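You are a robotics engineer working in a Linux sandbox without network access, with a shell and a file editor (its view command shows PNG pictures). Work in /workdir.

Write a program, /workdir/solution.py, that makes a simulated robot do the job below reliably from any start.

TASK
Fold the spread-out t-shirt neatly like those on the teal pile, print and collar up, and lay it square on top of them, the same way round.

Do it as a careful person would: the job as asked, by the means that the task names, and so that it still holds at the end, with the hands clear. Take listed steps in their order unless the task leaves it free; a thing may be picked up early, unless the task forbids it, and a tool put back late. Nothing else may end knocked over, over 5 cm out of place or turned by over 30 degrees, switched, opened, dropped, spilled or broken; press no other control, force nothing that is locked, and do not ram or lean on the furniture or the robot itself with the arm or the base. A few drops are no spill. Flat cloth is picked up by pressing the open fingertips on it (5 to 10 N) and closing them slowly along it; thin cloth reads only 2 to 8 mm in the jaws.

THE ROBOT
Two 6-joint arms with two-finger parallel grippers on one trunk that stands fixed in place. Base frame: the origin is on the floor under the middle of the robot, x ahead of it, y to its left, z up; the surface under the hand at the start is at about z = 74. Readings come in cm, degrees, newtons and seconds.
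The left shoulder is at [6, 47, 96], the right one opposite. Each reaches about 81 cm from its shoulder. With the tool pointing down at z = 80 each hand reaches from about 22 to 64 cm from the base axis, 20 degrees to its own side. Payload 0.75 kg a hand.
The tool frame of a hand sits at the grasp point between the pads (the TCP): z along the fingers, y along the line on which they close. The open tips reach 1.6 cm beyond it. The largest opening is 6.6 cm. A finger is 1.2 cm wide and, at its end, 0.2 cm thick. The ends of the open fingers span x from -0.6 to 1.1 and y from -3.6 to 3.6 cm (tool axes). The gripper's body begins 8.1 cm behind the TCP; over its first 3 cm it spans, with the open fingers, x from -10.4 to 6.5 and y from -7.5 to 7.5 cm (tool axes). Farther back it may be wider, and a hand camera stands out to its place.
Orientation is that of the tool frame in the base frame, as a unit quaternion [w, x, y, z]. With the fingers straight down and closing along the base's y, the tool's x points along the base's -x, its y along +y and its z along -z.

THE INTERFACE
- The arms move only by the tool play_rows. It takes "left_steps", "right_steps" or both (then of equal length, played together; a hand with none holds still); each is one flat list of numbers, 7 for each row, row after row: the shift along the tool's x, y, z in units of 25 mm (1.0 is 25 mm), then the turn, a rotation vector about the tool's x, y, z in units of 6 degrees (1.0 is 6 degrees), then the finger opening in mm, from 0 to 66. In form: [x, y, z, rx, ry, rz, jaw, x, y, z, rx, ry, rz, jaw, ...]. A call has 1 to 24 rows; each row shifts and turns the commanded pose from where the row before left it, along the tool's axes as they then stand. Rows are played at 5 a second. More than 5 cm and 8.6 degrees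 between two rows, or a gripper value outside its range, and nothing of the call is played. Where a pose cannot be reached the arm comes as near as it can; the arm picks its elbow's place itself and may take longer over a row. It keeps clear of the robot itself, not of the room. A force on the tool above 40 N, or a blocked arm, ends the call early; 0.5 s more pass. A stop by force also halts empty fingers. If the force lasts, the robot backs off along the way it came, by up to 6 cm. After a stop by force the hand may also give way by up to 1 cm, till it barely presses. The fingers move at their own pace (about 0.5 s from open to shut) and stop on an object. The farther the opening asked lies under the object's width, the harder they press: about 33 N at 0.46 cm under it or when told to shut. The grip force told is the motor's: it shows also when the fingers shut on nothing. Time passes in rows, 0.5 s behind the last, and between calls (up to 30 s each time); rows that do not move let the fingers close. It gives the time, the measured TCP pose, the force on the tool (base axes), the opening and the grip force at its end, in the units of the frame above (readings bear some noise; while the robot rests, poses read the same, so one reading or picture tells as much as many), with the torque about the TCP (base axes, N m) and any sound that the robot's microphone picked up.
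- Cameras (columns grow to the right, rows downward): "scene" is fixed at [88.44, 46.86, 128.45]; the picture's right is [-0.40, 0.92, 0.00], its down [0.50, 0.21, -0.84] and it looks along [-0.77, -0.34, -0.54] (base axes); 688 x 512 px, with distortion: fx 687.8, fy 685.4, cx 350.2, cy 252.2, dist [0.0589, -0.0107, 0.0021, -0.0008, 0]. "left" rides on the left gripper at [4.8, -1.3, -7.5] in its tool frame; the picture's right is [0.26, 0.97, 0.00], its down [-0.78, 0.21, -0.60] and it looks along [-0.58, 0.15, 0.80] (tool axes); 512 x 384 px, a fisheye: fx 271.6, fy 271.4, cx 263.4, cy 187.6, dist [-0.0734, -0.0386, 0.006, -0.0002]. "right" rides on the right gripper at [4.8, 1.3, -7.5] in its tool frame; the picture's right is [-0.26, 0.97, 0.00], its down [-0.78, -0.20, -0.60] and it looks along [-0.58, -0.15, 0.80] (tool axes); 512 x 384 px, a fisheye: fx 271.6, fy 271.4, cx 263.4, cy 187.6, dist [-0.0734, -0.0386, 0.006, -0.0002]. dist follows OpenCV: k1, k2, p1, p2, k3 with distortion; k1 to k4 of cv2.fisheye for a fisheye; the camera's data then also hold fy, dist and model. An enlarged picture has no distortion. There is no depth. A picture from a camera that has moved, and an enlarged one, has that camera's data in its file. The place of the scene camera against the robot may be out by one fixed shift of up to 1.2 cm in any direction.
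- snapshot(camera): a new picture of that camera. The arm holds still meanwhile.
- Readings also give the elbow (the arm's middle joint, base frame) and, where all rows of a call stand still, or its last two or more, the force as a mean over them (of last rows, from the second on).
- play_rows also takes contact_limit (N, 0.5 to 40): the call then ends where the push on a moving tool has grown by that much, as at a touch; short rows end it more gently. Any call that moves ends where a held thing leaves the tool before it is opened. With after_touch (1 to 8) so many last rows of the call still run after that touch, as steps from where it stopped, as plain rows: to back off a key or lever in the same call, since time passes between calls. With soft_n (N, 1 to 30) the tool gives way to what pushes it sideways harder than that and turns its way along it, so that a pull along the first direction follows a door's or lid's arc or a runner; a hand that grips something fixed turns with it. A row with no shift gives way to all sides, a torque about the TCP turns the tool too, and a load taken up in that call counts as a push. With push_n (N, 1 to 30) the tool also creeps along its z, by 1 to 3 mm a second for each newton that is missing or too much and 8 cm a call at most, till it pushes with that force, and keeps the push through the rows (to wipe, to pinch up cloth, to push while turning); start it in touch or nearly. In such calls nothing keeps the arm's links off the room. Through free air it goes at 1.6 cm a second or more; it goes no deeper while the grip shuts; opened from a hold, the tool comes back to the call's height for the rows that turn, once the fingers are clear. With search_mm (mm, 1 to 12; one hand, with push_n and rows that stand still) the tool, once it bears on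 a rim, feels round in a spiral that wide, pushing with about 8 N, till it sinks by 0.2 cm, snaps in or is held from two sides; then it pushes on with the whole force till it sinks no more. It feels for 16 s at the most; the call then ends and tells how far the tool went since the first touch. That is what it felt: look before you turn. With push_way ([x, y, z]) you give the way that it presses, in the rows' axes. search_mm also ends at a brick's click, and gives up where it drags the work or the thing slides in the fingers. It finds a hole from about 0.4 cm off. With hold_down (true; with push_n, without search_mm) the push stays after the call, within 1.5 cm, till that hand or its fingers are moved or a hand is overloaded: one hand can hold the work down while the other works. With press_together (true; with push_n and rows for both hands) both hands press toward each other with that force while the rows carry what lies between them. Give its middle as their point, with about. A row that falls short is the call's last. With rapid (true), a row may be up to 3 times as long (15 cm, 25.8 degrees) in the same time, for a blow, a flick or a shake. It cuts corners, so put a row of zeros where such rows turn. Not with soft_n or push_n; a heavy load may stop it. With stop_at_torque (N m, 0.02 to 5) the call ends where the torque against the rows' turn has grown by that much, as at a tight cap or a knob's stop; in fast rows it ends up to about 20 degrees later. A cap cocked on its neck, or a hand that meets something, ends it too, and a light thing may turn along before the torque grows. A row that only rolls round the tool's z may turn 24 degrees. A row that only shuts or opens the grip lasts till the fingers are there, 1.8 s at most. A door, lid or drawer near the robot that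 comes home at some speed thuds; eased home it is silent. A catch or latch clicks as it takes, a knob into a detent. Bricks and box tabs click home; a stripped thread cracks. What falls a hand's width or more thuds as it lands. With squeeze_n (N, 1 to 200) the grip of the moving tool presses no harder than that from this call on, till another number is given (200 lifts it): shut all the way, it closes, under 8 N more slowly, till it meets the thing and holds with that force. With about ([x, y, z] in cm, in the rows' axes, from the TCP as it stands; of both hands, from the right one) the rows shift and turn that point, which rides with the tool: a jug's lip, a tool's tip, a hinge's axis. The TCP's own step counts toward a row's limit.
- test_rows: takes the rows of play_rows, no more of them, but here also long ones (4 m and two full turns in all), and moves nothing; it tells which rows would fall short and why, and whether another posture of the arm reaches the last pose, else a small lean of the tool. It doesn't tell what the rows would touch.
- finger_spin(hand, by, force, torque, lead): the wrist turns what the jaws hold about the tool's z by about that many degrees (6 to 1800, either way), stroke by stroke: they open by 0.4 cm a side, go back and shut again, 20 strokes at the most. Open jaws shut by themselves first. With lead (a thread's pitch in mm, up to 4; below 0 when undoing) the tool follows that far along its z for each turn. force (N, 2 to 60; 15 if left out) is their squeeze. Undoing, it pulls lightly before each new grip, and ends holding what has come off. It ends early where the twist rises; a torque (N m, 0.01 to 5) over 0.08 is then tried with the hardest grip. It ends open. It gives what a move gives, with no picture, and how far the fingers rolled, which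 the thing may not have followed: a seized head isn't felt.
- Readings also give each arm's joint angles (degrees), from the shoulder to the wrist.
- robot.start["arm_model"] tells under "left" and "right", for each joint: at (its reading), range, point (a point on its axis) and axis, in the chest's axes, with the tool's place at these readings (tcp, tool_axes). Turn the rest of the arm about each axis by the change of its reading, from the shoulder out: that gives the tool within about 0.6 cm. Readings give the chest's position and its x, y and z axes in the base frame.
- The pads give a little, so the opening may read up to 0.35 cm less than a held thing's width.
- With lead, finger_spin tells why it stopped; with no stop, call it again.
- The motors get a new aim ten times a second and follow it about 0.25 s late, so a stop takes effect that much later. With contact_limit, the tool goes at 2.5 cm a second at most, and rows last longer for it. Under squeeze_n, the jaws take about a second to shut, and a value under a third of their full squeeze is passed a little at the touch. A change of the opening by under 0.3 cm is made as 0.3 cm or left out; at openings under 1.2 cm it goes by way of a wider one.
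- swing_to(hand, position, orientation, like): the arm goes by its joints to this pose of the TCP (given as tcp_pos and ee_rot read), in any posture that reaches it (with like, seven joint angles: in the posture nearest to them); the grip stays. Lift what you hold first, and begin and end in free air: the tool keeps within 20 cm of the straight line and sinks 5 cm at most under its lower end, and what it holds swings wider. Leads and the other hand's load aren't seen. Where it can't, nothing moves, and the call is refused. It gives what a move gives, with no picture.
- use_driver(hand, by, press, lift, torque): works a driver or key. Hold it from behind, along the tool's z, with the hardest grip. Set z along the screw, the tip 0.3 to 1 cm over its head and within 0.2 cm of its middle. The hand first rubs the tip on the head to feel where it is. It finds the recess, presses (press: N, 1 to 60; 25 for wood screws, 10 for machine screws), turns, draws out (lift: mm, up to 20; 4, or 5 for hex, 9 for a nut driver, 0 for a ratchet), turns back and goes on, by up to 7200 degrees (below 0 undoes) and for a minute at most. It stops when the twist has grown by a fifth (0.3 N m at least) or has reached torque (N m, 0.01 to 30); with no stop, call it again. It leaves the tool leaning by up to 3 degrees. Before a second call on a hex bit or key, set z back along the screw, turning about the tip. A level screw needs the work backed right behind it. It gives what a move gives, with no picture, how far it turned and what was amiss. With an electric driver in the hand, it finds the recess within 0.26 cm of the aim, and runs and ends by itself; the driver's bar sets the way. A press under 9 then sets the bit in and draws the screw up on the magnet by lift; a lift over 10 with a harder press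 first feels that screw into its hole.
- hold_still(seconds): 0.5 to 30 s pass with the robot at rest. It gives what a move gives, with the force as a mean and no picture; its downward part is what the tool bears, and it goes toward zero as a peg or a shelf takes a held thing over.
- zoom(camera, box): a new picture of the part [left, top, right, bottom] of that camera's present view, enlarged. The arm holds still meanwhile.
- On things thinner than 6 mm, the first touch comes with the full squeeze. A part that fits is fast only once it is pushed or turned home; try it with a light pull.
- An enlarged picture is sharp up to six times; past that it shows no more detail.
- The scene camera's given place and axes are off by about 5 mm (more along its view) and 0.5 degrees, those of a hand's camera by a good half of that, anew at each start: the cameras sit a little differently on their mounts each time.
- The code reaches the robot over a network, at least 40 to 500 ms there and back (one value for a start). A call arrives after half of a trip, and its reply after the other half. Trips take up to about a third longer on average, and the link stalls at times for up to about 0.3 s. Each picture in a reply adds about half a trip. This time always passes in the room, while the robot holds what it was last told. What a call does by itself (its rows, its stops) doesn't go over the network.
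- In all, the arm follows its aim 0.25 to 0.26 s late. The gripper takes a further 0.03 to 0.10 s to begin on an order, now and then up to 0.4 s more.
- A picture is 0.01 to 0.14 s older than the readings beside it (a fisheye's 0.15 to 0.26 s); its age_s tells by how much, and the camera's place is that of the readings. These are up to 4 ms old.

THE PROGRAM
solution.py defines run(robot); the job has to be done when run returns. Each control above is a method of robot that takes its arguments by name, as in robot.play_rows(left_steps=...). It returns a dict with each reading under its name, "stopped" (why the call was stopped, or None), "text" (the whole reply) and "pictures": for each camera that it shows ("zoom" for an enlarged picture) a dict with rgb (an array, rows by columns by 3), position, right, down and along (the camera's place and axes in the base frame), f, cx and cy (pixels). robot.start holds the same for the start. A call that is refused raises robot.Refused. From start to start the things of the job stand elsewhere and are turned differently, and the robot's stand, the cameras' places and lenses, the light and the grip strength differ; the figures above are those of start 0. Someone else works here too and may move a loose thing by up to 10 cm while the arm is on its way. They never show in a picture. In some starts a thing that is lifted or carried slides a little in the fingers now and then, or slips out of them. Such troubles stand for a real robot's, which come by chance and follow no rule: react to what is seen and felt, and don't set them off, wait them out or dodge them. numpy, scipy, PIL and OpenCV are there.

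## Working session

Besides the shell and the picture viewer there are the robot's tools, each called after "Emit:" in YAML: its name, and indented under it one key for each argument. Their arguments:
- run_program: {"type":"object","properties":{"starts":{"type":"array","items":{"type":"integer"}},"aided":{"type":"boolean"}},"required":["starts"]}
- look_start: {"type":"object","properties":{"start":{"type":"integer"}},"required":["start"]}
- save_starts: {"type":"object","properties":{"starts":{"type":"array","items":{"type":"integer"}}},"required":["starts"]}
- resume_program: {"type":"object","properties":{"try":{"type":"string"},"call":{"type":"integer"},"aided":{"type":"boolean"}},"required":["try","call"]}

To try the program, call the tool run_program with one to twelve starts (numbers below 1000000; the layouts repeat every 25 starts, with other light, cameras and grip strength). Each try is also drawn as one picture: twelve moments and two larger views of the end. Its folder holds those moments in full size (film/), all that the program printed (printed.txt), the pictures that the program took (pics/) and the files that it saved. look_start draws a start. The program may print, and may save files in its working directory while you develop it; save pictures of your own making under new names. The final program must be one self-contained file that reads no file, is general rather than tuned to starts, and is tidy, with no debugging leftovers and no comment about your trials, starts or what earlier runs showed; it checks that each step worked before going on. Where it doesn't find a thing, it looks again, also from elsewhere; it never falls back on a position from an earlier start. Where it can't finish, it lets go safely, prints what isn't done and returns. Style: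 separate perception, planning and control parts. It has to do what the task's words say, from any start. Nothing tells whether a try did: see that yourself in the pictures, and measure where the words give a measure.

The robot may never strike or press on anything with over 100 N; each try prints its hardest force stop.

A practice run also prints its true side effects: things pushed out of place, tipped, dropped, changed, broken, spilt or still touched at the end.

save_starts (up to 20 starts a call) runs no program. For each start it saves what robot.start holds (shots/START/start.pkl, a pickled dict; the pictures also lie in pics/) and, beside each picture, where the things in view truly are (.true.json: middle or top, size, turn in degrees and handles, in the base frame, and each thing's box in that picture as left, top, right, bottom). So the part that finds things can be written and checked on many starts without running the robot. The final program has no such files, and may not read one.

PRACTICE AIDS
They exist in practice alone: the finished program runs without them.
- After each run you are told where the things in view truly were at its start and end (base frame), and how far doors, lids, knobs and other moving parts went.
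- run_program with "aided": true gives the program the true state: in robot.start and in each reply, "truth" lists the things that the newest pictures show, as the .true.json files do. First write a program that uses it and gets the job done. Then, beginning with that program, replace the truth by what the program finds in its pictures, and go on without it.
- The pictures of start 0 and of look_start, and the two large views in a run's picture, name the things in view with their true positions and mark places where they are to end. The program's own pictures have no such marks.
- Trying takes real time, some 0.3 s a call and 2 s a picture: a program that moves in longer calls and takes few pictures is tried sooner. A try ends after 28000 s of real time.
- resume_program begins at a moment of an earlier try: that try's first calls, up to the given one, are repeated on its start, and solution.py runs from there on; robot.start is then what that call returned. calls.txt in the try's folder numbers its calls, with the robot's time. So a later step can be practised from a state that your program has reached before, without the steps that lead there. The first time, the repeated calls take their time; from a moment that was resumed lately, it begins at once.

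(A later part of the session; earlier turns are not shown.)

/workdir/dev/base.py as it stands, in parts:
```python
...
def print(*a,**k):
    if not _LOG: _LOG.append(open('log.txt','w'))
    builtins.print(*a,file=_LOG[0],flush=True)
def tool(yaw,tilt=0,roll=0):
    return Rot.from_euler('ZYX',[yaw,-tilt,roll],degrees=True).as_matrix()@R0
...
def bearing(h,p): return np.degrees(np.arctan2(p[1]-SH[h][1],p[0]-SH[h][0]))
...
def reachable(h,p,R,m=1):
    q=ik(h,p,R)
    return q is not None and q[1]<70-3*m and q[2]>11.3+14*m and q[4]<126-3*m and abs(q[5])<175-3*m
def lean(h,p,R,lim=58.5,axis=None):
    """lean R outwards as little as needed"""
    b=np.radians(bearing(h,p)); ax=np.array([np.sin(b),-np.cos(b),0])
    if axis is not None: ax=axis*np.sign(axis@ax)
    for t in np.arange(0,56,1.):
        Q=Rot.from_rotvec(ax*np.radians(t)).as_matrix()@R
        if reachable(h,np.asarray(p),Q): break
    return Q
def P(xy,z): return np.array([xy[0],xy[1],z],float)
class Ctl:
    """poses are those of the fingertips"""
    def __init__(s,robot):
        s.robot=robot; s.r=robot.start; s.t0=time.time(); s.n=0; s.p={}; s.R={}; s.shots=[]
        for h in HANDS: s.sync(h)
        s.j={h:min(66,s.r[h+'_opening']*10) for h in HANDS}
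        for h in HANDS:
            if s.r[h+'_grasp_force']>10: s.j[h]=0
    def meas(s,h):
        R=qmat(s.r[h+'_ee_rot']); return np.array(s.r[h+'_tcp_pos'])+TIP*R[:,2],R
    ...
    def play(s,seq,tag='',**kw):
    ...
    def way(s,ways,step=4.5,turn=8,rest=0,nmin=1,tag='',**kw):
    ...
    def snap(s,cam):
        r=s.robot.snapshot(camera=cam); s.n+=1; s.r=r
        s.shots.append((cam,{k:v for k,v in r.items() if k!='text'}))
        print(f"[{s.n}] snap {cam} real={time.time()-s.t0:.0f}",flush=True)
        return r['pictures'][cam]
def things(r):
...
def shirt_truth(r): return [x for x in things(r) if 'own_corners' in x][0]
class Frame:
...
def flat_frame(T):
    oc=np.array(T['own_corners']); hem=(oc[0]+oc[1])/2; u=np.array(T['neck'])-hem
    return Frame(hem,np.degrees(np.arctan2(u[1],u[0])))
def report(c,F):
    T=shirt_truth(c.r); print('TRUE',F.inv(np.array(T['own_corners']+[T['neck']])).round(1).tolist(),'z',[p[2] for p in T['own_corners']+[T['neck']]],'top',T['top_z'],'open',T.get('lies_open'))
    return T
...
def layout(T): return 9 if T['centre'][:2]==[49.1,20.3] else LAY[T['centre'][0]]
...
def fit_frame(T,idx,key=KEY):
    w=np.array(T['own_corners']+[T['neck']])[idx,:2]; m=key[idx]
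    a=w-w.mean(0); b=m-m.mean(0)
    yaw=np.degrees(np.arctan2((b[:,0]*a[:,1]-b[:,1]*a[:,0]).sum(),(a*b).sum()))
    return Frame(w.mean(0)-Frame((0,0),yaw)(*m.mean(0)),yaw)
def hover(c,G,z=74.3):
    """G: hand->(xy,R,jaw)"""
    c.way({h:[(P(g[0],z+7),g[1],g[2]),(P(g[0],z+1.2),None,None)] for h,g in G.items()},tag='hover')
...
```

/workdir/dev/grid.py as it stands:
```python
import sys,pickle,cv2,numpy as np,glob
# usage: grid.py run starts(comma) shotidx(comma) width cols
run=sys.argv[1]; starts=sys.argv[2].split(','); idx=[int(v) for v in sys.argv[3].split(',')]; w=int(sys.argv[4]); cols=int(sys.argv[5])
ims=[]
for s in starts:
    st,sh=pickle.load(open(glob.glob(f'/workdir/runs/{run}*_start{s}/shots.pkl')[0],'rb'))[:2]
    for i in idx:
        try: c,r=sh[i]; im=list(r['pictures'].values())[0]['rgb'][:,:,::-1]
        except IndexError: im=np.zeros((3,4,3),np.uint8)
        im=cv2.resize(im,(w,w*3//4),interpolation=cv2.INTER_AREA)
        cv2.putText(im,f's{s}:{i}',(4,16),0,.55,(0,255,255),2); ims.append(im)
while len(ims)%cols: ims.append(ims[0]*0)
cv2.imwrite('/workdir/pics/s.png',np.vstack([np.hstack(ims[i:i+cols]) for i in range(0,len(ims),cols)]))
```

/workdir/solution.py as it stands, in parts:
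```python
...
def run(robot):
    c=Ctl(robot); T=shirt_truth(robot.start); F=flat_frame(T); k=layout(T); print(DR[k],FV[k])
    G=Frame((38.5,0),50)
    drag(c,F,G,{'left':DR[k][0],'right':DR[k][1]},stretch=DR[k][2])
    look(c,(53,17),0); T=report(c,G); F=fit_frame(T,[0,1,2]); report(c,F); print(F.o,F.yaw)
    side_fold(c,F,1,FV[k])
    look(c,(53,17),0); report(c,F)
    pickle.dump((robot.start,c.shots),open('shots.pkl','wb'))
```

View /workdir/start0/pics/000_scene.png

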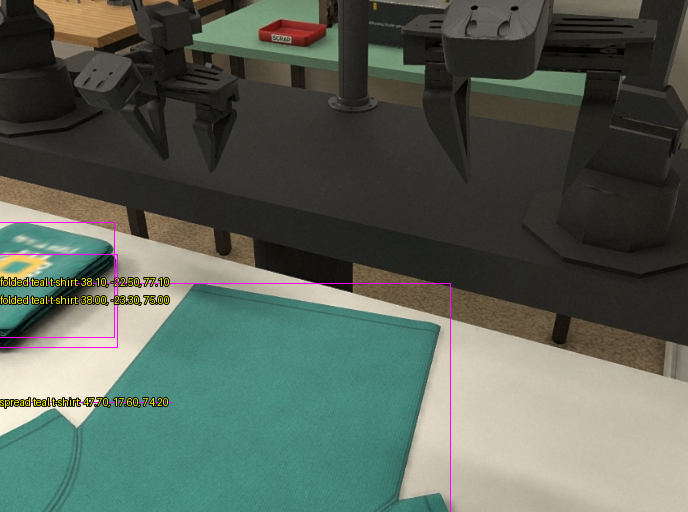

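```bash
cd /workdir; cat shots/0/*scene.true.json shots/0/pics/*scene.true.json 2>/dev/null; python3 dev/grid.py 008 0,6,8 3,4,5,7 512 3; cat runs/008_start0/printed.txt; cat runs/008_start0/calls.txt
```

```text
{"time_s": 0.0, "things": [{"name": "spread teal t-shirt", "centre": [47.7, 17.6, 74.2], "corners": [[62.8, -5.7, 74.3], [55.3, 44.2, 74.3], [22.4, 30.6, 74.2], [27.3, -2.3, 74.2]], "top_z": 74.9, "own_corners": [[27.3, -2.3, 74.2], [22.4, 30.6, 74.2], [55.3, 44.2, 74.3], [62.8, -5.7, 74.3]], "lies_open": 1.0, "neck": [67.8, 20.6, 74.2], "box": [-10, 283, 450, 519]}, {"name": "folded teal t-shirt", "centre": [38.1, -22.5, 77.1], "size": [18.9, 22.9, 2.1], "yaw": -89.0, "tilt": 0, "foot_top_z": [76.1, 78.2], "box": [-7, 222, 114, 337]}, {"name": "folded teal t-shirt", "centre": [38.0, -23.3, 75.0], "size": [18.9, 22.9, 2.1], "yaw": -91.0, "tilt": 0, "foot_top_z": [73.8, 76.2], "box": [-7, 254, 117, 347]}]}1 2.6 s play_rows
2 6.8 s play_rows
3 9.9 s play_rows
4 10.1 s snapshot
5 10.4 s snapshot
6 10.7 s snapshot
7 13.5 s play_rows
8 18.4 s play_rows
9 18.6 s snapshot
10 18.9 s snapshot
11 22.3 s play_rows
12 28.0 s play_rows
13 31.0 s play_rows
14 31.2 s snapshot
15 31.5 s snapshot
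16 31.8 s snapshot
```

View /workdir/pics/s.png

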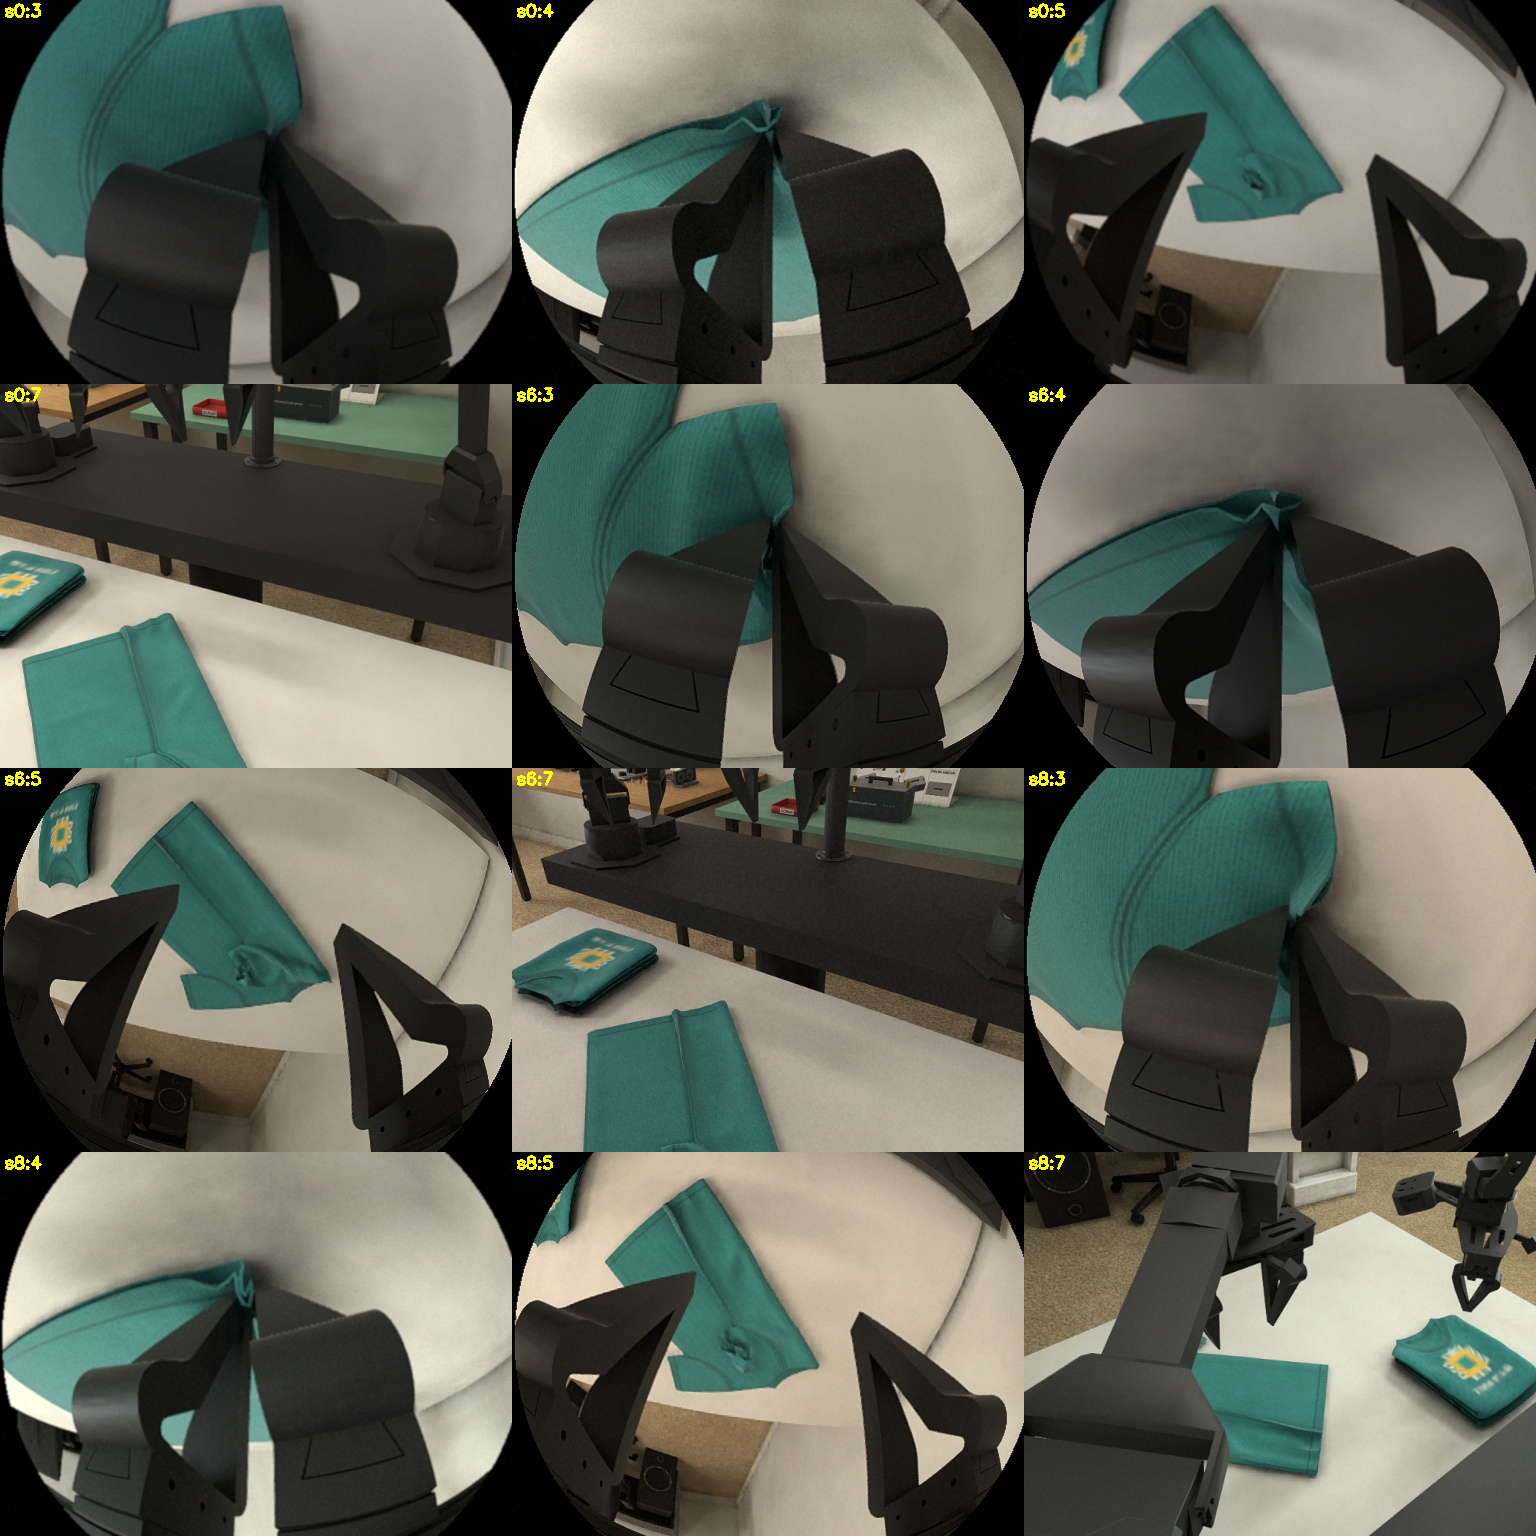

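View /workdir/runs/008_start6/film.png

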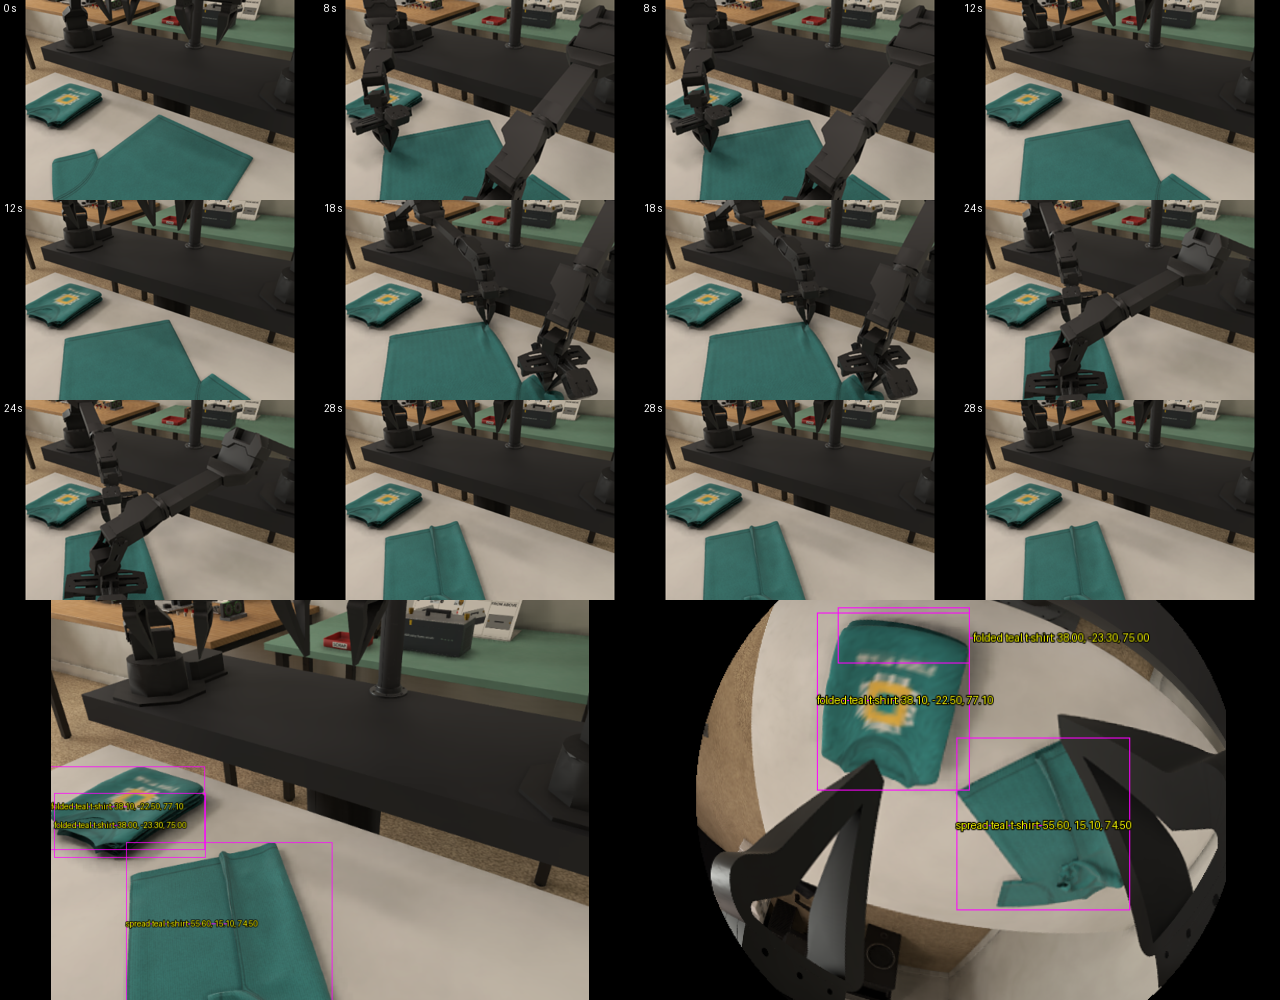

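```bash
cd /workdir; python3 dev/grid.py 008 1,4,2,7 3,4 400 4; for s in 1 4; do grep -A9 -m1 "^\[7 " runs/008_start$s/log.txt | cut -c1-200; done
```

```text
[7 t=14.2 real=91] hover 
    r p=[27.3 13.3 75.3] dp=[ 0.6 -0.7 -0.2] dR=[-0.9  0.  -0.9] F=[-1.6, -5.5, 4.3] op=3.95 g=0.1 q=[73, 63, 0, 42, -10, 59, 33]
    l p=[41.9 39.5 76.1] dp=[0.1 0.6 0.6] dR=[ 0.4 -0.1  1. ] F=[1.1, -0.2, 1.1] op=3.98 g=0.1 q=[12, 24, 0, 116, 0, 39, 58]
[8 t=17.5 real=135] pinch 
    r p=[27.2 13.6 75.1] dp=[-0.3  0.4 -0.5] dR=[ 0.6 -0.2  0.5] F=[-0.1, 8.5, 8.4] op=0.0 g=16.6 q=[73, 62, 0, 44, -10, 56, 32]
    l p=[43.  37.9 74.2] dp=[-0.   1.  -1.3] dR=[ 0.4 -0.1  1.1] F=[-3.5, 2.3, 7.2] op=0.44 g=4.4 q=[14, 28, 0, 113, 0, 38, 60]
[9] snap left real=139
[10] snap right real=142
TRUE [[-0.2, -16.3], [-0.1, 14.9], [32.5, 24.0], [34.4, -24.6], [43.0, 0.6]] z [74.2, 74.3, 74.8, 74.1, 74.2] top 75.9 open 1.0
[11 t=21.4 real=169] fold 
[7 t=11.9 real=54] hover 
    r p=[27.6 13.6 75.2] dp=[ 0.6 -0.7 -0.3] dR=[-0.9 -0.1 -0.5] F=[-1.0, -5.7, 0.7] op=3.96 g=0.1 q=[73, 63, 0, 43, -10, 57, 30]
    l p=[40.4 39.3 75.9] dp=[-0.4 -0.1  0.4] dR=[-0.2 -0.2 -0.4] F=[0.7, 0.6, 1.4] op=4.0 g=0.1 q=[12, 22, 0, 120, 0, 37, 59]
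[8 t=15.3 real=127] pinch 
    r p=[27.9 15.  74.5] dp=[ 1.5  0.1 -1.1] dR=[ 0.2 -0.7 -0.6] F=[-1.2, -7.0, 6.4] op=0.0 g=26.2 q=[73, 68, 0, 34, -10, 59, 30]
    l p=[40.7 39.2 74.2] dp=[-0.5 -0.3 -1.3] dR=[-0.2 -0.3 -0.2] F=[-4.0, 1.1, 7.4] op=0.14 g=33.1 q=[12, 25, 0, 119, 0, 34, 59]
[9] snap left real=130
[10] snap right real=133
TRUE [[-0.6, -14.7], [1.3, 17.3], [33.7, 26.0], [34.0, -24.1], [42.9, 1.0]] z [74.2, 74.8, 74.8, 74.2, 74.2] top 75.2 open 1.0
[11 t=18.7 real=157] fold 
```

View /workdir/pics/s.png

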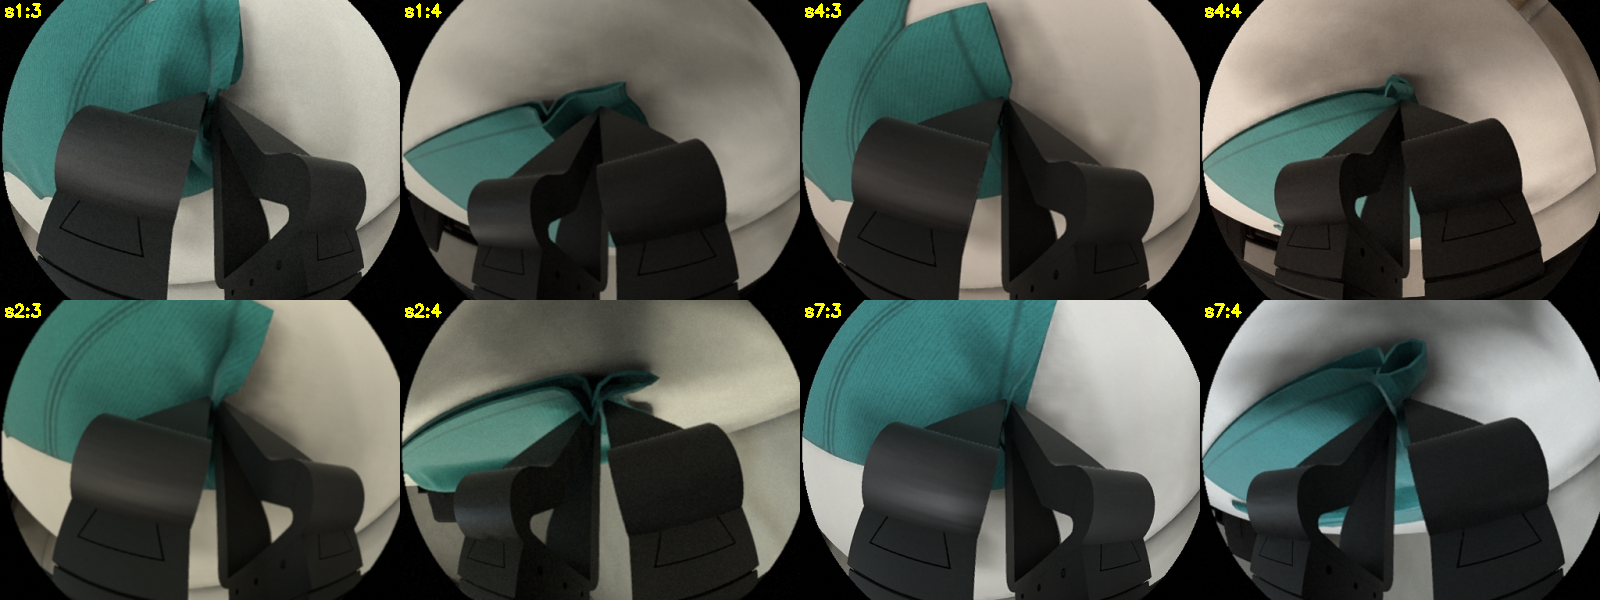

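```bash
cd /workdir; python3 - <<'E'
import pickle
st,sh=pickle.load(open('runs/008_start0/shots.pkl','rb'))
for i in (0,5): print(sh[i][1]['truth'])
E
python3 - <<'E'
import re
s=open('/workdir/dev/base.py').read()
i=s.index('def hover(')
s=s[:i]
s=s.replace("""        if reachable(h,np.asarray(p),Q): break
    return Q""","""        if reachable(h,np.asarray(p)-[0,0,dz],Q,1.3): break
    return Q""").replace("def lean(h,p,R,lim=58.5,axis=None):","def lean(h,p,R,dz=0,axis=None):")
s+='''
def zoom(c,cam,pts,m=1.15):
    """enlarged picture round the given points"""
    p=c.last[cam]; M=np.array([p['right'],p['down'],p['along']]); q=(np.array(pts)-p['position'])@M.T
    r=np.hypot(q[:,0],q[:,1]); th=np.arctan2(r,q[:,2]); td=th*(1-.0734*th**2-.0386*th**4); uv=q[:,:2]*(td/r)[:,None]*p['f']+[p['cx'],p['cy']]
    a,b=uv.min(0),uv.max(0); cen=(a+b)/2; w=max(b[0]-a[0],(b[1]-a[1])*4/3)*m/2
    box=[int(max(0,cen[0]-w)),int(max(0,cen[1]-w*.75)),int(min(511,cen[0]+w)),int(min(383,cen[1]+w*.75))]
    try: r=c.robot.zoom(camera=cam,box=box)
    except c.robot.Refused as e: print('zoom refused',e); return
    c.n+=1; c.shots.append(('zoom',{k:v for k,v in r.items() if k!='text'}))
def hover(c,G,z=74.3,up=7):
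    c.way({h:[(P(g[0],z+up),g[1],g[2]),(P(g[0],z+2),None,None),(P(g[0],z+.9),None,None)] for h,g in G.items()},tag='hover')
def settle(c,G,n=4):
    return {h:[(c.p[h]+(P(g[0],0)-c.meas(h)[0])*[1,1,0],c.R[h],c.j[h])]*n for h,g in G.items()}
def pinch(c,G,push=6,n=7,shift=None,z=74.3,up=7):
    hover(c,G,z,up); seq=settle(c,G,8)
    for h in G:
        p,R,j=seq[h][-1]; d=np.zeros(3) if shift is None else shift[h]
        seq[h]+=[(p+d*t+[0,0,.05*t],R,j*(1-t)) for t in np.linspace(0,1,n+1)[1:]]; seq[h].append(seq[h][-1])
    c.play(seq,'pinch',push_n=push)
    return {h:c.r[h+'_opening']>.1 for h in G}
def view(h,xy,yaw,z=109):
    for zz in np.arange(z,95,-2):
        R=tool(yaw); d=(zz+9-74)*.27-4.8
        p=P(np.array(xy)-d*np.array([np.cos(np.radians(yaw)),np.sin(np.radians(yaw))]),zz); p[0]=max(p[0],27)
        if reachable(h,p,R): break
        R=lean(h,p,R)
        if reachable(h,p,R) and R[2,2]<-.96: break
    return p,R,66
def look(c,xy,yaw,ryaw=35,z=106,scene=False):
    up=lambda h:(c.p[h]+[0,0,5],lean(h,c.p[h]+[0,0,5],c.R[h]),None)
    c.way({'left':[up('left'),view('left',xy,yaw,z)],'right':[up('right'),(P((29,-20),100),tool(ryaw,0),66)]},tag='look',rest=0)
    c.snap('left')
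    if scene: c.snap('scene')
def drag(c,F,G,pts,push=3,piv=(23,0),bulge=(0,0),step=1.7,stretch=0,z=74.3):
    dy=G.yaw-F.yaw; n=int(max(np.linalg.norm(G(*q)-F(*q)) for q in pts.values())*(1+abs(dy)/800)/step)+2
    fr=[]
    for t in np.linspace(0,1,n):
        cen=F(*piv)*(1-t)+G(*piv)*t+np.array(bulge)*np.sin(np.pi*t); H=Frame((0,0),F.yaw+dy*t); fr.append(Frame(cen-H(*piv),H.yaw))
    seq={}; mid=np.mean(list(pts.values()),0)
    for h,q in pts.items():
        b=bearing(h,fr[n//2](*q)); e=np.array(q)-mid; e=e/max(np.linalg.norm(e),1e-6)*stretch/2
        seq[h]=[(f(*(q+e*min(1,i/3)),z+.9),lean(h,f(*q,z),tool(b+f.yaw-fr[n//2].yaw),2),0) for i,f in enumerate(fr)]
    G0={h:(s[0][0],s[0][1],0) for h,s in seq.items()}
    hover(c,G0,z); st=settle(c,G0,5)
    c.play({h:(st[h]+s[1:])[:24] for h,s in seq.items()},'drag',push_n=push)
    if n+4>24: c.play({h:[(c.p[h],c.R[h],0)]*2+[(P(p,c.p[h][2]),R,j) for p,R,j in (st[h]+s[1:])[24:]] for h,s in seq.items()},'drag',push_n=push)
def near_yaw(h,p,yaw,period=180):
    b=bearing(h,p); return b+(yaw-b+period/2)%period-period/2
def turn(axis,deg): return Rot.from_rotvec(np.asarray(axis,float)*np.radians(deg)).as_matrix()
def carry_over(c,ends,k=.8,zend=76.5,tilt=0,n=13):
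    """ends: hand->xy"""
    seq={}
    for h,b in ends.items():
        a=c.p[h][:2]; d=np.linalg.norm(b-a); e=P((b-a)/d,0); ax=np.cross([0,0,1],e); R0_=c.R[h]; seq[h]=[]
        V=tool(np.degrees(np.arctan2(-R0_[0,1],R0_[1,1])))
        for t in np.linspace(0,1,n+1)[1:]:
            p=P((a+b)/2+(a-b)/2*np.cos(np.pi*t),74.8+min(d/2,15)*k*np.sin(np.pi*t)+(zend-74.8)*t)
            seq[h].append((p,lean(h,p,turn(ax,tilt*t)@V,1),0))
    c.way(seq,tag='carry')
def lay(c,ends,dirn,z=75.5,jaw=25,sweep=5,zs=None):
    err={h:(c.meas(h)[0]-c.p[h]) for h in ends}; W={}
    for h,b in ends.items():
        e=err[h]*[1,1,.5]; p=P(b,z)-e; q=P(b+dirn*sweep,z if zs is None else zs)-e; m=(p+q)/2
        V=c.R[h]
        W[h]=[(p,lean(h,p,V),0),(p+[0,0,.03],None,jaw),(p,None,jaw)]+[(p+(q-p)*t,lean(h,p+(q-p)*t,V),jaw) for t in (.25,.5,.75,1)]
    c.way(W,tag='lay')
def side_fold(c,F,sg,var,vf=9.3):
    op,ins,corner,tilt,z,jaw,sweep=var
    edge={'right':(2.0,16.65),'left':(32.3,25.0) if corner else (29.8,23.5)}
    g={h:(u,sg*(v-ins)) for h,(u,v) in edge.items()}
    Rg={}
    for h,q in g.items():
        R=tool(near_yaw(h,F(*q),F.yaw)); Rg[h]=lean(h,F(q[0],q[1],74),R,1.5,axis=R[:,1])
    ok=pinch(c,{h:(F(*q),Rg[h],op) for h,q in g.items()},6)
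    report(c,F)
    s=op/20*.75
    ends={h:F(q[0],sg*(2*vf-(abs(q[1])-op/20)+s)) for h,q in g.items()}
    carry_over(c,ends,tilt=tilt,zend=z+1.2)
    lay(c,ends,-sg*F.v,z,jaw,sweep)
'''
s=s.replace("s.shots=[]","s.shots=[]; s.last={}").replace("        return r['pictures'][cam]","        s.last[cam]=r['pictures'][cam]\n        return r['pictures'][cam]")
open('/workdir/dev/base.py','w').write(s)
E
cat > dev/e7.py <<'E'
# op, inset, corner, tilt, z, jaw, sweep
FV={0:(40,1,0,0,75.5,25,5),1:(40,1,1,0,75.5,25,5),2:(40,1,0,0,75.5,10,6),3:(40,1,1,0,75.5,10,6),4:(30,.7,0,0,75.5,20,5),5:(30,.7,1,0,75.5,20,5),
    6:(40,1,0,0,76.5,25,6),7:(40,1,1,0,76.5,25,6),8:(40,1,0,30,75.8,15,5),9:(40,1,1,30,75.8,15,5),10:(40,1,1,0,75.5,50,0),11:(40,1,1,0,75,15,7)}
def run(robot):
    c=Ctl(robot); T=shirt_truth(robot.start); F=flat_frame(T); k=layout(T); print(FV[k])
    try:
        G=Frame((40,-2.5),58)
        ur=next(u for u in np.arange(7,20) if F(u,-14)[0]>28)
        drag(c,F,G,{'left':(38,12),'right':(ur,-14)},stretch=1)
        look(c,(50,17),0); T=report(c,G); F=fit_frame(T,[0,1,2]); report(c,F); print(F.o,F.yaw)
        side_fold(c,F,1,FV[k])
        look(c,(52,22),0); T=report(c,F); F=fit_frame(T,[0,3,4]); report(c,F); zoom(c,'left',[F(u,v,74) for u in (20,46) for v in (-12,12)])
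        G=Frame((32.5,-5),78)
        drag(c,F,G,{'left':(35,6),'right':(3,5)},stretch=1,z=74.7)
        look(c,(42,17),0); T=report(c,G); F=fit_frame(T,[0,3]); report(c,F); print(F.o,F.yaw)
        side_fold(c,F,-1,FV[k])
        look(c,(37,20),0,scene=True); T=report(c,F); print(T); zoom(c,'left',[F(u,v,74) for u in (20,46) for v in (-12,12)])
    finally:
        pickle.dump((robot.start,c.shots),open('shots.pkl','wb'))
E
cat dev/base.py dev/e7.py > solution.py; python3 -c "import solution"
```

```text
[{'name': 'spread teal t-shirt', 'centre': [53.2, 17.8, 74.2], 'corners': [[79.1, 8.8, 74.2], [43.1, 43.5, 74.2], [25.4, 12.3, 74.2], [50.0, -10.2, 74.2]], 'top_z': 74.8, 'own_corners': [[50.0, -10.2, 74.2], [25.4, 12.3, 74.2], [43.1, 43.5, 74.2], [79.1, 8.8, 74.2]], 'lies_open': 1.0, 'neck': [66.7, 32.4, 74.2]}, {'name': 'folded teal t-shirt', 'centre': [38.1, -22.5, 77.1], 'size': [18.9, 22.9, 2.1], 'yaw': -89.0, 'tilt': 0, 'foot_top_z': [76.1, 78.2]}, {'name': 'folded teal t-shirt', 'centre': [38.0, -23.3, 75.0], 'size': [18.9, 22.9, 2.1], 'yaw': -91.0, 'tilt': 0, 'foot_top_z': [73.8, 76.2]}]
[{'name': 'spread teal t-shirt', 'centre': [54.2, 15.6, 74.5], 'corners': [[76.9, 10.7, 74.2], [60.9, 38.4, 74.2], [30.6, 5.8, 74.9], [48.5, -9.6, 74.2]], 'top_z': 77.3, 'own_corners': [[48.5, -9.6, 74.2], [36.6, 0.5, 75.5], [63.1, 21.9, 77.3], [76.9, 10.7, 74.2]], 'lies_open': 0.72, 'neck': [64.1, 33.7, 74.2]}, {'name': 'folded teal t-shirt', 'centre': [38.1, -22.5, 77.1], 'size': [18.9, 22.9, 2.1], 'yaw': -89.0, 'tilt': 0, 'foot_top_z': [76.1, 78.2]}, {'name': 'folded teal t-shirt', 'centre': [38.0, -23.3, 75.0], 'size': [18.9, 22.9, 2.1], 'yaw': -91.0, 'tilt': 0, 'foot_top_z': [73.8, 76.2]}]
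```

Emit:
run_program:
  starts: [0,1,2,3,4,5,6,7,8,9,10,11]
  aided: true

```text
start 0: the program ran to its end; ended at 58 s after 23 calls; force stops 0; side effects: none; picture: runs/009_start0/film.png
truly, at the start (base frame, cm): spread teal t-shirt middle [47.7, 17.6, 74.2], its own corners (two of the hem, then the upper outer ends) [[27.3, -2.3, 74.2], [22.4, 30.6, 74.2], [55.3, 44.2, 74.3], [62.8, -5.7, 74.3]], the middle of its top edge [67.8, 20.6, 74.2], 100% lying open; folded teal t-shirt middle [38.1, -22.5, 77.1], turned -89.0 degrees; folded teal t-shirt middle [38.0, -23.3, 75.0], turned -91.0 degrees
truly, at the end (base frame, cm): spread teal t-shirt middle [41.7, 16.6, 74.4], its own corners (two of the hem, then the upper outer ends) [[49.8, -8.5, 74.2], [32.0, -5.0, 75.9], [47.4, 24.1, 75.9], [65.1, 23.9, 74.2]], the middle of its top edge [41.9, 37.2, 74.2], 77% lying open; folded teal t-shirt middle [38.1, -22.5, 77.1], turned -89.0 degrees; folded teal t-shirt middle [38.0, -23.3, 75.0], turned -91.0 degrees

start 1: the program ran to its end; ended at 54 s after 23 calls; force stops 0; side effects: none; picture: runs/009_start1/film.png
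truly, at the start (base frame, cm): spread teal t-shirt middle [44.8, 14.3, 74.2], its own corners (two of the hem, then the upper outer ends) [[22.1, -2.9, 74.2], [21.2, 30.4, 74.2], [55.6, 39.8, 74.3], [57.0, -10.6, 74.3]], the middle of its top edge [65.1, 14.8, 74.2], 100% lying open; folded teal t-shirt middle [33.1, -27.5, 77.1], turned -89.0 degrees; folded teal t-shirt middle [33.0, -28.3, 75.0], turned -91.0 degrees
truly, at the end (base frame, cm): spread teal t-shirt middle [41.2, 16.7, 74.4], its own corners (two of the hem, then the upper outer ends) [[50.0, -8.0, 74.2], [30.3, -4.1, 75.5], [45.0, 27.0, 75.2], [64.9, 24.4, 74.2]], the middle of its top edge [41.4, 37.1, 74.2], 79% lying open; folded teal t-shirt middle [33.1, -27.5, 77.1], turned -89.0 degrees; folded teal t-shirt middle [33.0, -28.3, 75.0], turned -91.0 degrees

start 2: the program ran to its end; ended at 54 s after 23 calls; force stops 0; side effects: none; picture: runs/009_start2/film.png
truly, at the start (base frame, cm): spread teal t-shirt middle [49.1, 15.5, 74.2], its own corners (two of the hem, then the upper outer ends) [[29.5, -5.2, 74.2], [23.2, 27.5, 74.2], [55.7, 42.4, 74.3], [65.1, -7.1, 74.3]], the middle of its top edge [69.0, 19.3, 74.2], 100% lying open; folded teal t-shirt middle [33.1, -27.5, 77.1], turned -89.0 degrees; folded teal t-shirt middle [33.0, -28.3, 75.0], turned -91.0 degrees
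truly, at the end (base frame, cm): spread teal t-shirt middle [41.1, 16.8, 74.5], its own corners (two of the hem, then the upper outer ends) [[48.8, -8.7, 74.2], [33.6, -4.0, 75.4], [42.6, 24.5, 77.2], [64.9, 23.3, 74.2]], the middle of its top edge [42.0, 37.2, 74.2], 77% lying open; folded teal t-shirt middle [33.1, -27.5, 77.1], turned -89.0 degrees; folded teal t-shirt middle [33.0, -28.3, 75.0], turned -91.0 degrees

start 3: the program ran to its end; ended at 53 s after 23 calls; force stops 0; side effects: none; picture: runs/009_start3/film.png
truly, at the start (base frame, cm): spread teal t-shirt middle [41.2, 14.2, 74.2], its own corners (two of the hem, then the upper outer ends) [[17.9, -2.3, 74.2], [18.2, 31.0, 74.2], [52.9, 39.3, 74.3], [52.5, -11.1, 74.3]], the middle of its top edge [61.5, 14.1, 74.2], 100% lying open; folded teal t-shirt middle [33.1, -27.5, 77.1], turned -89.0 degrees; folded teal t-shirt middle [33.0, -28.3, 75.0], turned -91.0 degrees
truly, at the end (base frame, cm): spread teal t-shirt middle [41.9, 16.9, 74.4], its own corners (two of the hem, then the upper outer ends) [[50.1, -8.1, 74.2], [33.9, -4.4, 75.9], [47.4, 25.7, 76.3], [64.9, 23.9, 74.2]], the middle of its top edge [41.8, 37.4, 74.2], 76% lying open; folded teal t-shirt middle [33.1, -27.5, 77.1], turned -89.0 degrees; folded teal t-shirt middle [33.0, -28.3, 75.0], turned -91.0 degrees

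start 4: the program ran to its end; ended at 55 s after 23 calls; force stops 0; side effects: none; picture: runs/009_start4/film.png
truly, at the start (base frame, cm): spread teal t-shirt middle [49.2, 20.3, 74.2], its own corners (two of the hem, then the upper outer ends) [[29.4, -0.2, 74.2], [23.5, 32.6, 74.2], [56.0, 47.2, 74.3], [65.0, -2.5, 74.3]], the middle of its top edge [69.2, 23.9, 74.2], 100% lying open; folded teal t-shirt middle [38.1, -22.5, 77.1], turned -89.0 degrees; folded teal t-shirt middle [38.0, -23.3, 75.0], turned -91.0 degrees
truly, at the end (base frame, cm): spread teal t-shirt middle [39.3, 17.4, 74.5], its own corners (two of the hem, then the upper outer ends) [[48.7, -7.7, 74.2], [30.7, -3.6, 75.7], [36.6, 24.8, 76.3], [63.3, 24.6, 74.2]], the middle of its top edge [40.0, 37.7, 74.2], 80% lying open; folded teal t-shirt middle [38.1, -22.5, 77.1], turned -89.0 degrees; folded teal t-shirt middle [38.0, -23.3, 75.0], turned -91.0 degrees

start 5: the program ran to its end; ended at 59 s after 23 calls; force stops 0; side effects: none; picture: runs/009_start5/film.png
truly, at the start (base frame, cm): spread teal t-shirt middle [44.2, 15.2, 74.2], its own corners (two of the hem, then the upper outer ends) [[20.1, 0.0, 74.2], [22.1, 33.2, 74.2], [57.2, 39.6, 74.3], [54.1, -10.7, 74.3]], the middle of its top edge [64.5, 13.9, 74.2], 100% lying open; folded teal t-shirt middle [33.1, -27.5, 77.1], turned -89.0 degrees; folded teal t-shirt middle [33.0, -28.3, 75.0], turned -91.0 degrees
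truly, at the end (base frame, cm): spread teal t-shirt middle [40.2, 17.3, 74.4], its own corners (two of the hem, then the upper outer ends) [[49.7, -7.7, 74.2], [29.9, -4.2, 75.4], [42.9, 25.9, 75.7], [64.1, 25.1, 74.2]], the middle of its top edge [40.6, 37.7, 74.2], 81% lying open; folded teal t-shirt middle [33.1, -27.5, 77.1], turned -89.0 degrees; folded teal t-shirt middle [33.0, -28.3, 75.0], turned -91.0 degrees

start 6: the program ran to its end; ended at 59 s after 23 calls; force stops 0; side effects: none; picture: runs/009_start6/film.png
truly, at the start (base frame, cm): spread teal t-shirt middle [49.4, 21.9, 74.2], its own corners (two of the hem, then the upper outer ends) [[24.5, 8.1, 74.2], [28.4, 41.2, 74.2], [63.8, 45.7, 74.3], [57.8, -4.5, 74.3]], the middle of its top edge [69.5, 19.6, 74.2], 100% lying open; folded teal t-shirt middle [38.1, -22.5, 77.1], turned -89.0 degrees; folded teal t-shirt middle [38.0, -23.3, 75.0], turned -91.0 degrees
truly, at the end (base frame, cm): spread teal t-shirt middle [40.6, 17.1, 74.4], its own corners (two of the hem, then the upper outer ends) [[48.7, -8.3, 74.2], [18.4, 2.7, 74.5], [45.8, 24.7, 76.3], [64.8, 23.4, 74.3]], the middle of its top edge [42.1, 37.6, 74.2], 82% lying open; folded teal t-shirt middle [38.1, -22.5, 77.1], turned -89.0 degrees; folded teal t-shirt middle [38.0, -23.3, 75.0], turned -91.0 degrees

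start 7: the program ran to its end; ended at 55 s after 23 calls; force stops 0; side effects: none; picture: runs/009_start7/film.png
truly, at the start (base frame, cm): spread teal t-shirt middle [42.5, 13.4, 74.2], its own corners (two of the hem, then the upper outer ends) [[19.0, -2.7, 74.2], [19.8, 30.6, 74.2], [54.6, 38.3, 74.3], [53.4, -12.1, 74.3]], the middle of its top edge [62.8, 12.9, 74.2], 100% lying open; folded teal t-shirt middle [33.1, -27.5, 77.1], turned -89.0 degrees; folded teal t-shirt middle [33.0, -28.3, 75.0], turned -91.0 degrees
truly, at the end (base frame, cm): spread teal t-shirt middle [41.6, 16.9, 74.4], its own corners (two of the hem, then the upper outer ends) [[49.3, -8.3, 74.2], [29.9, -4.4, 75.9], [48.8, 25.7, 75.5], [65.1, 23.6, 74.2]], the middle of its top edge [42.2, 37.5, 74.2], 77% lying open; folded teal t-shirt middle [33.1, -27.5, 77.1], turned -89.0 degrees; folded teal t-shirt middle [33.0, -28.3, 75.0], turned -91.0 degrees

start 8: the program ran to its end; ended at 65 s after 23 calls; force stops 0; side effects: none; picture: runs/009_start8/film.png
truly, at the start (base frame, cm): spread teal t-shirt middle [45.2, 12.0, 74.2], its own corners (two of the hem, then the upper outer ends) [[21.8, -4.3, 74.2], [22.3, 29.0, 74.2], [57.0, 37.1, 74.3], [56.3, -13.4, 74.3]], the middle of its top edge [65.5, 11.7, 74.2], 100% lying open; folded teal t-shirt middle [33.1, -27.5, 77.1], turned -89.0 degrees; folded teal t-shirt middle [33.0, -28.3, 75.0], turned -91.0 degrees
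truly, at the end (base frame, cm): spread teal t-shirt middle [39.1, 17.2, 74.5], its own corners (two of the hem, then the upper outer ends) [[49.6, -7.1, 74.2], [29.4, -4.5, 75.9], [35.5, 24.1, 74.7], [62.8, 25.3, 74.2]], the middle of its top edge [39.2, 37.7, 74.2], 79% lying open; folded teal t-shirt middle [33.1, -27.5, 77.1], turned -89.0 degrees; folded teal t-shirt middle [33.0, -28.3, 75.0], turned -91.0 degrees

start 9: the program ran to its end; ended at 65 s after 23 calls; force stops 0; side effects: none; picture: runs/009_start9/film.png
truly, at the start (base frame, cm): spread teal t-shirt middle [49.1, 20.3, 74.2], its own corners (two of the hem, then the upper outer ends) [[28.2, 0.9, 74.2], [24.1, 33.9, 74.2], [57.4, 46.7, 74.3], [63.6, -3.3, 74.3]], the middle of its top edge [69.2, 22.8, 74.2], 100% lying open; folded teal t-shirt middle [38.1, -22.5, 77.1], turned -89.0 degrees; folded teal t-shirt middle [38.0, -23.3, 75.0], turned -91.0 degrees
truly, at the end (base frame, cm): spread teal t-shirt middle [40.4, 16.5, 74.4], its own corners (two of the hem, then the upper outer ends) [[47.8, -9.1, 74.2], [30.0, -4.2, 75.2], [44.7, 26.3, 76.0], [64.5, 22.6, 74.2]], the middle of its top edge [41.8, 36.8, 74.2], 79% lying open; folded teal t-shirt middle [38.1, -22.5, 77.1], turned -89.0 degrees; folded teal t-shirt middle [38.0, -23.3, 75.0], turned -91.0 degrees

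start 10: the program ran to its end; ended at 68 s after 23 calls; force stops 0; side effects: none; picture: runs/009_start10/film.png
truly, at the start (base frame, cm): spread teal t-shirt middle [43.5, 16.8, 74.2], its own corners (two of the hem, then the upper outer ends) [[18.9, 2.4, 74.2], [22.0, 35.6, 74.2], [57.3, 40.9, 74.3], [52.6, -9.4, 74.3]], the middle of its top edge [63.7, 14.9, 74.2], 100% lying open; folded teal t-shirt middle [33.1, -27.5, 77.1], turned -89.0 degrees; folded teal t-shirt middle [33.0, -28.3, 75.0], turned -91.0 degrees
truly, at the end (base frame, cm): spread teal t-shirt middle [41.0, 16.8, 74.4], its own corners (two of the hem, then the upper outer ends) [[48.9, -8.4, 74.2], [30.5, -4.1, 75.6], [46.2, 25.4, 76.8], [64.5, 23.7, 74.2]], the middle of its top edge [41.6, 37.4, 74.2], 78% lying open; folded teal t-shirt middle [33.1, -27.5, 77.1], turned -89.0 degrees; folded teal t-shirt middle [33.0, -28.3, 75.0], turned -91.0 degrees

start 11: the program ran to its end; ended at 64 s after 23 calls; force stops 0; side effects: none; picture: runs/009_start11/film.png
truly, at the start (base frame, cm): spread teal t-shirt middle [43.7, 13.2, 74.2], its own corners (two of the hem, then the upper outer ends) [[21.4, -4.6, 74.2], [19.7, 28.7, 74.2], [53.9, 39.0, 74.3], [56.4, -11.4, 74.3]], the middle of its top edge [64.0, 14.3, 74.2], 100% lying open; folded teal t-shirt middle [33.1, -27.5, 77.1], turned -89.0 degrees; folded teal t-shirt middle [33.0, -28.3, 75.0], turned -91.0 degrees
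truly, at the end (base frame, cm): spread teal t-shirt middle [36.3, 18.4, 74.5], its own corners (two of the hem, then the upper outer ends) [[46.7, -5.5, 74.2], [26.8, -3.4, 76.7], [38.3, 28.1, 76.5], [59.4, 27.6, 74.2]], the middle of its top edge [35.0, 38.7, 74.2], 78% lying open; folded teal t-shirt middle [33.1, -27.5, 77.1], turned -89.0 degrees; folded teal t-shirt middle [33.0, -28.3, 75.0], turned -91.0 degrees
```

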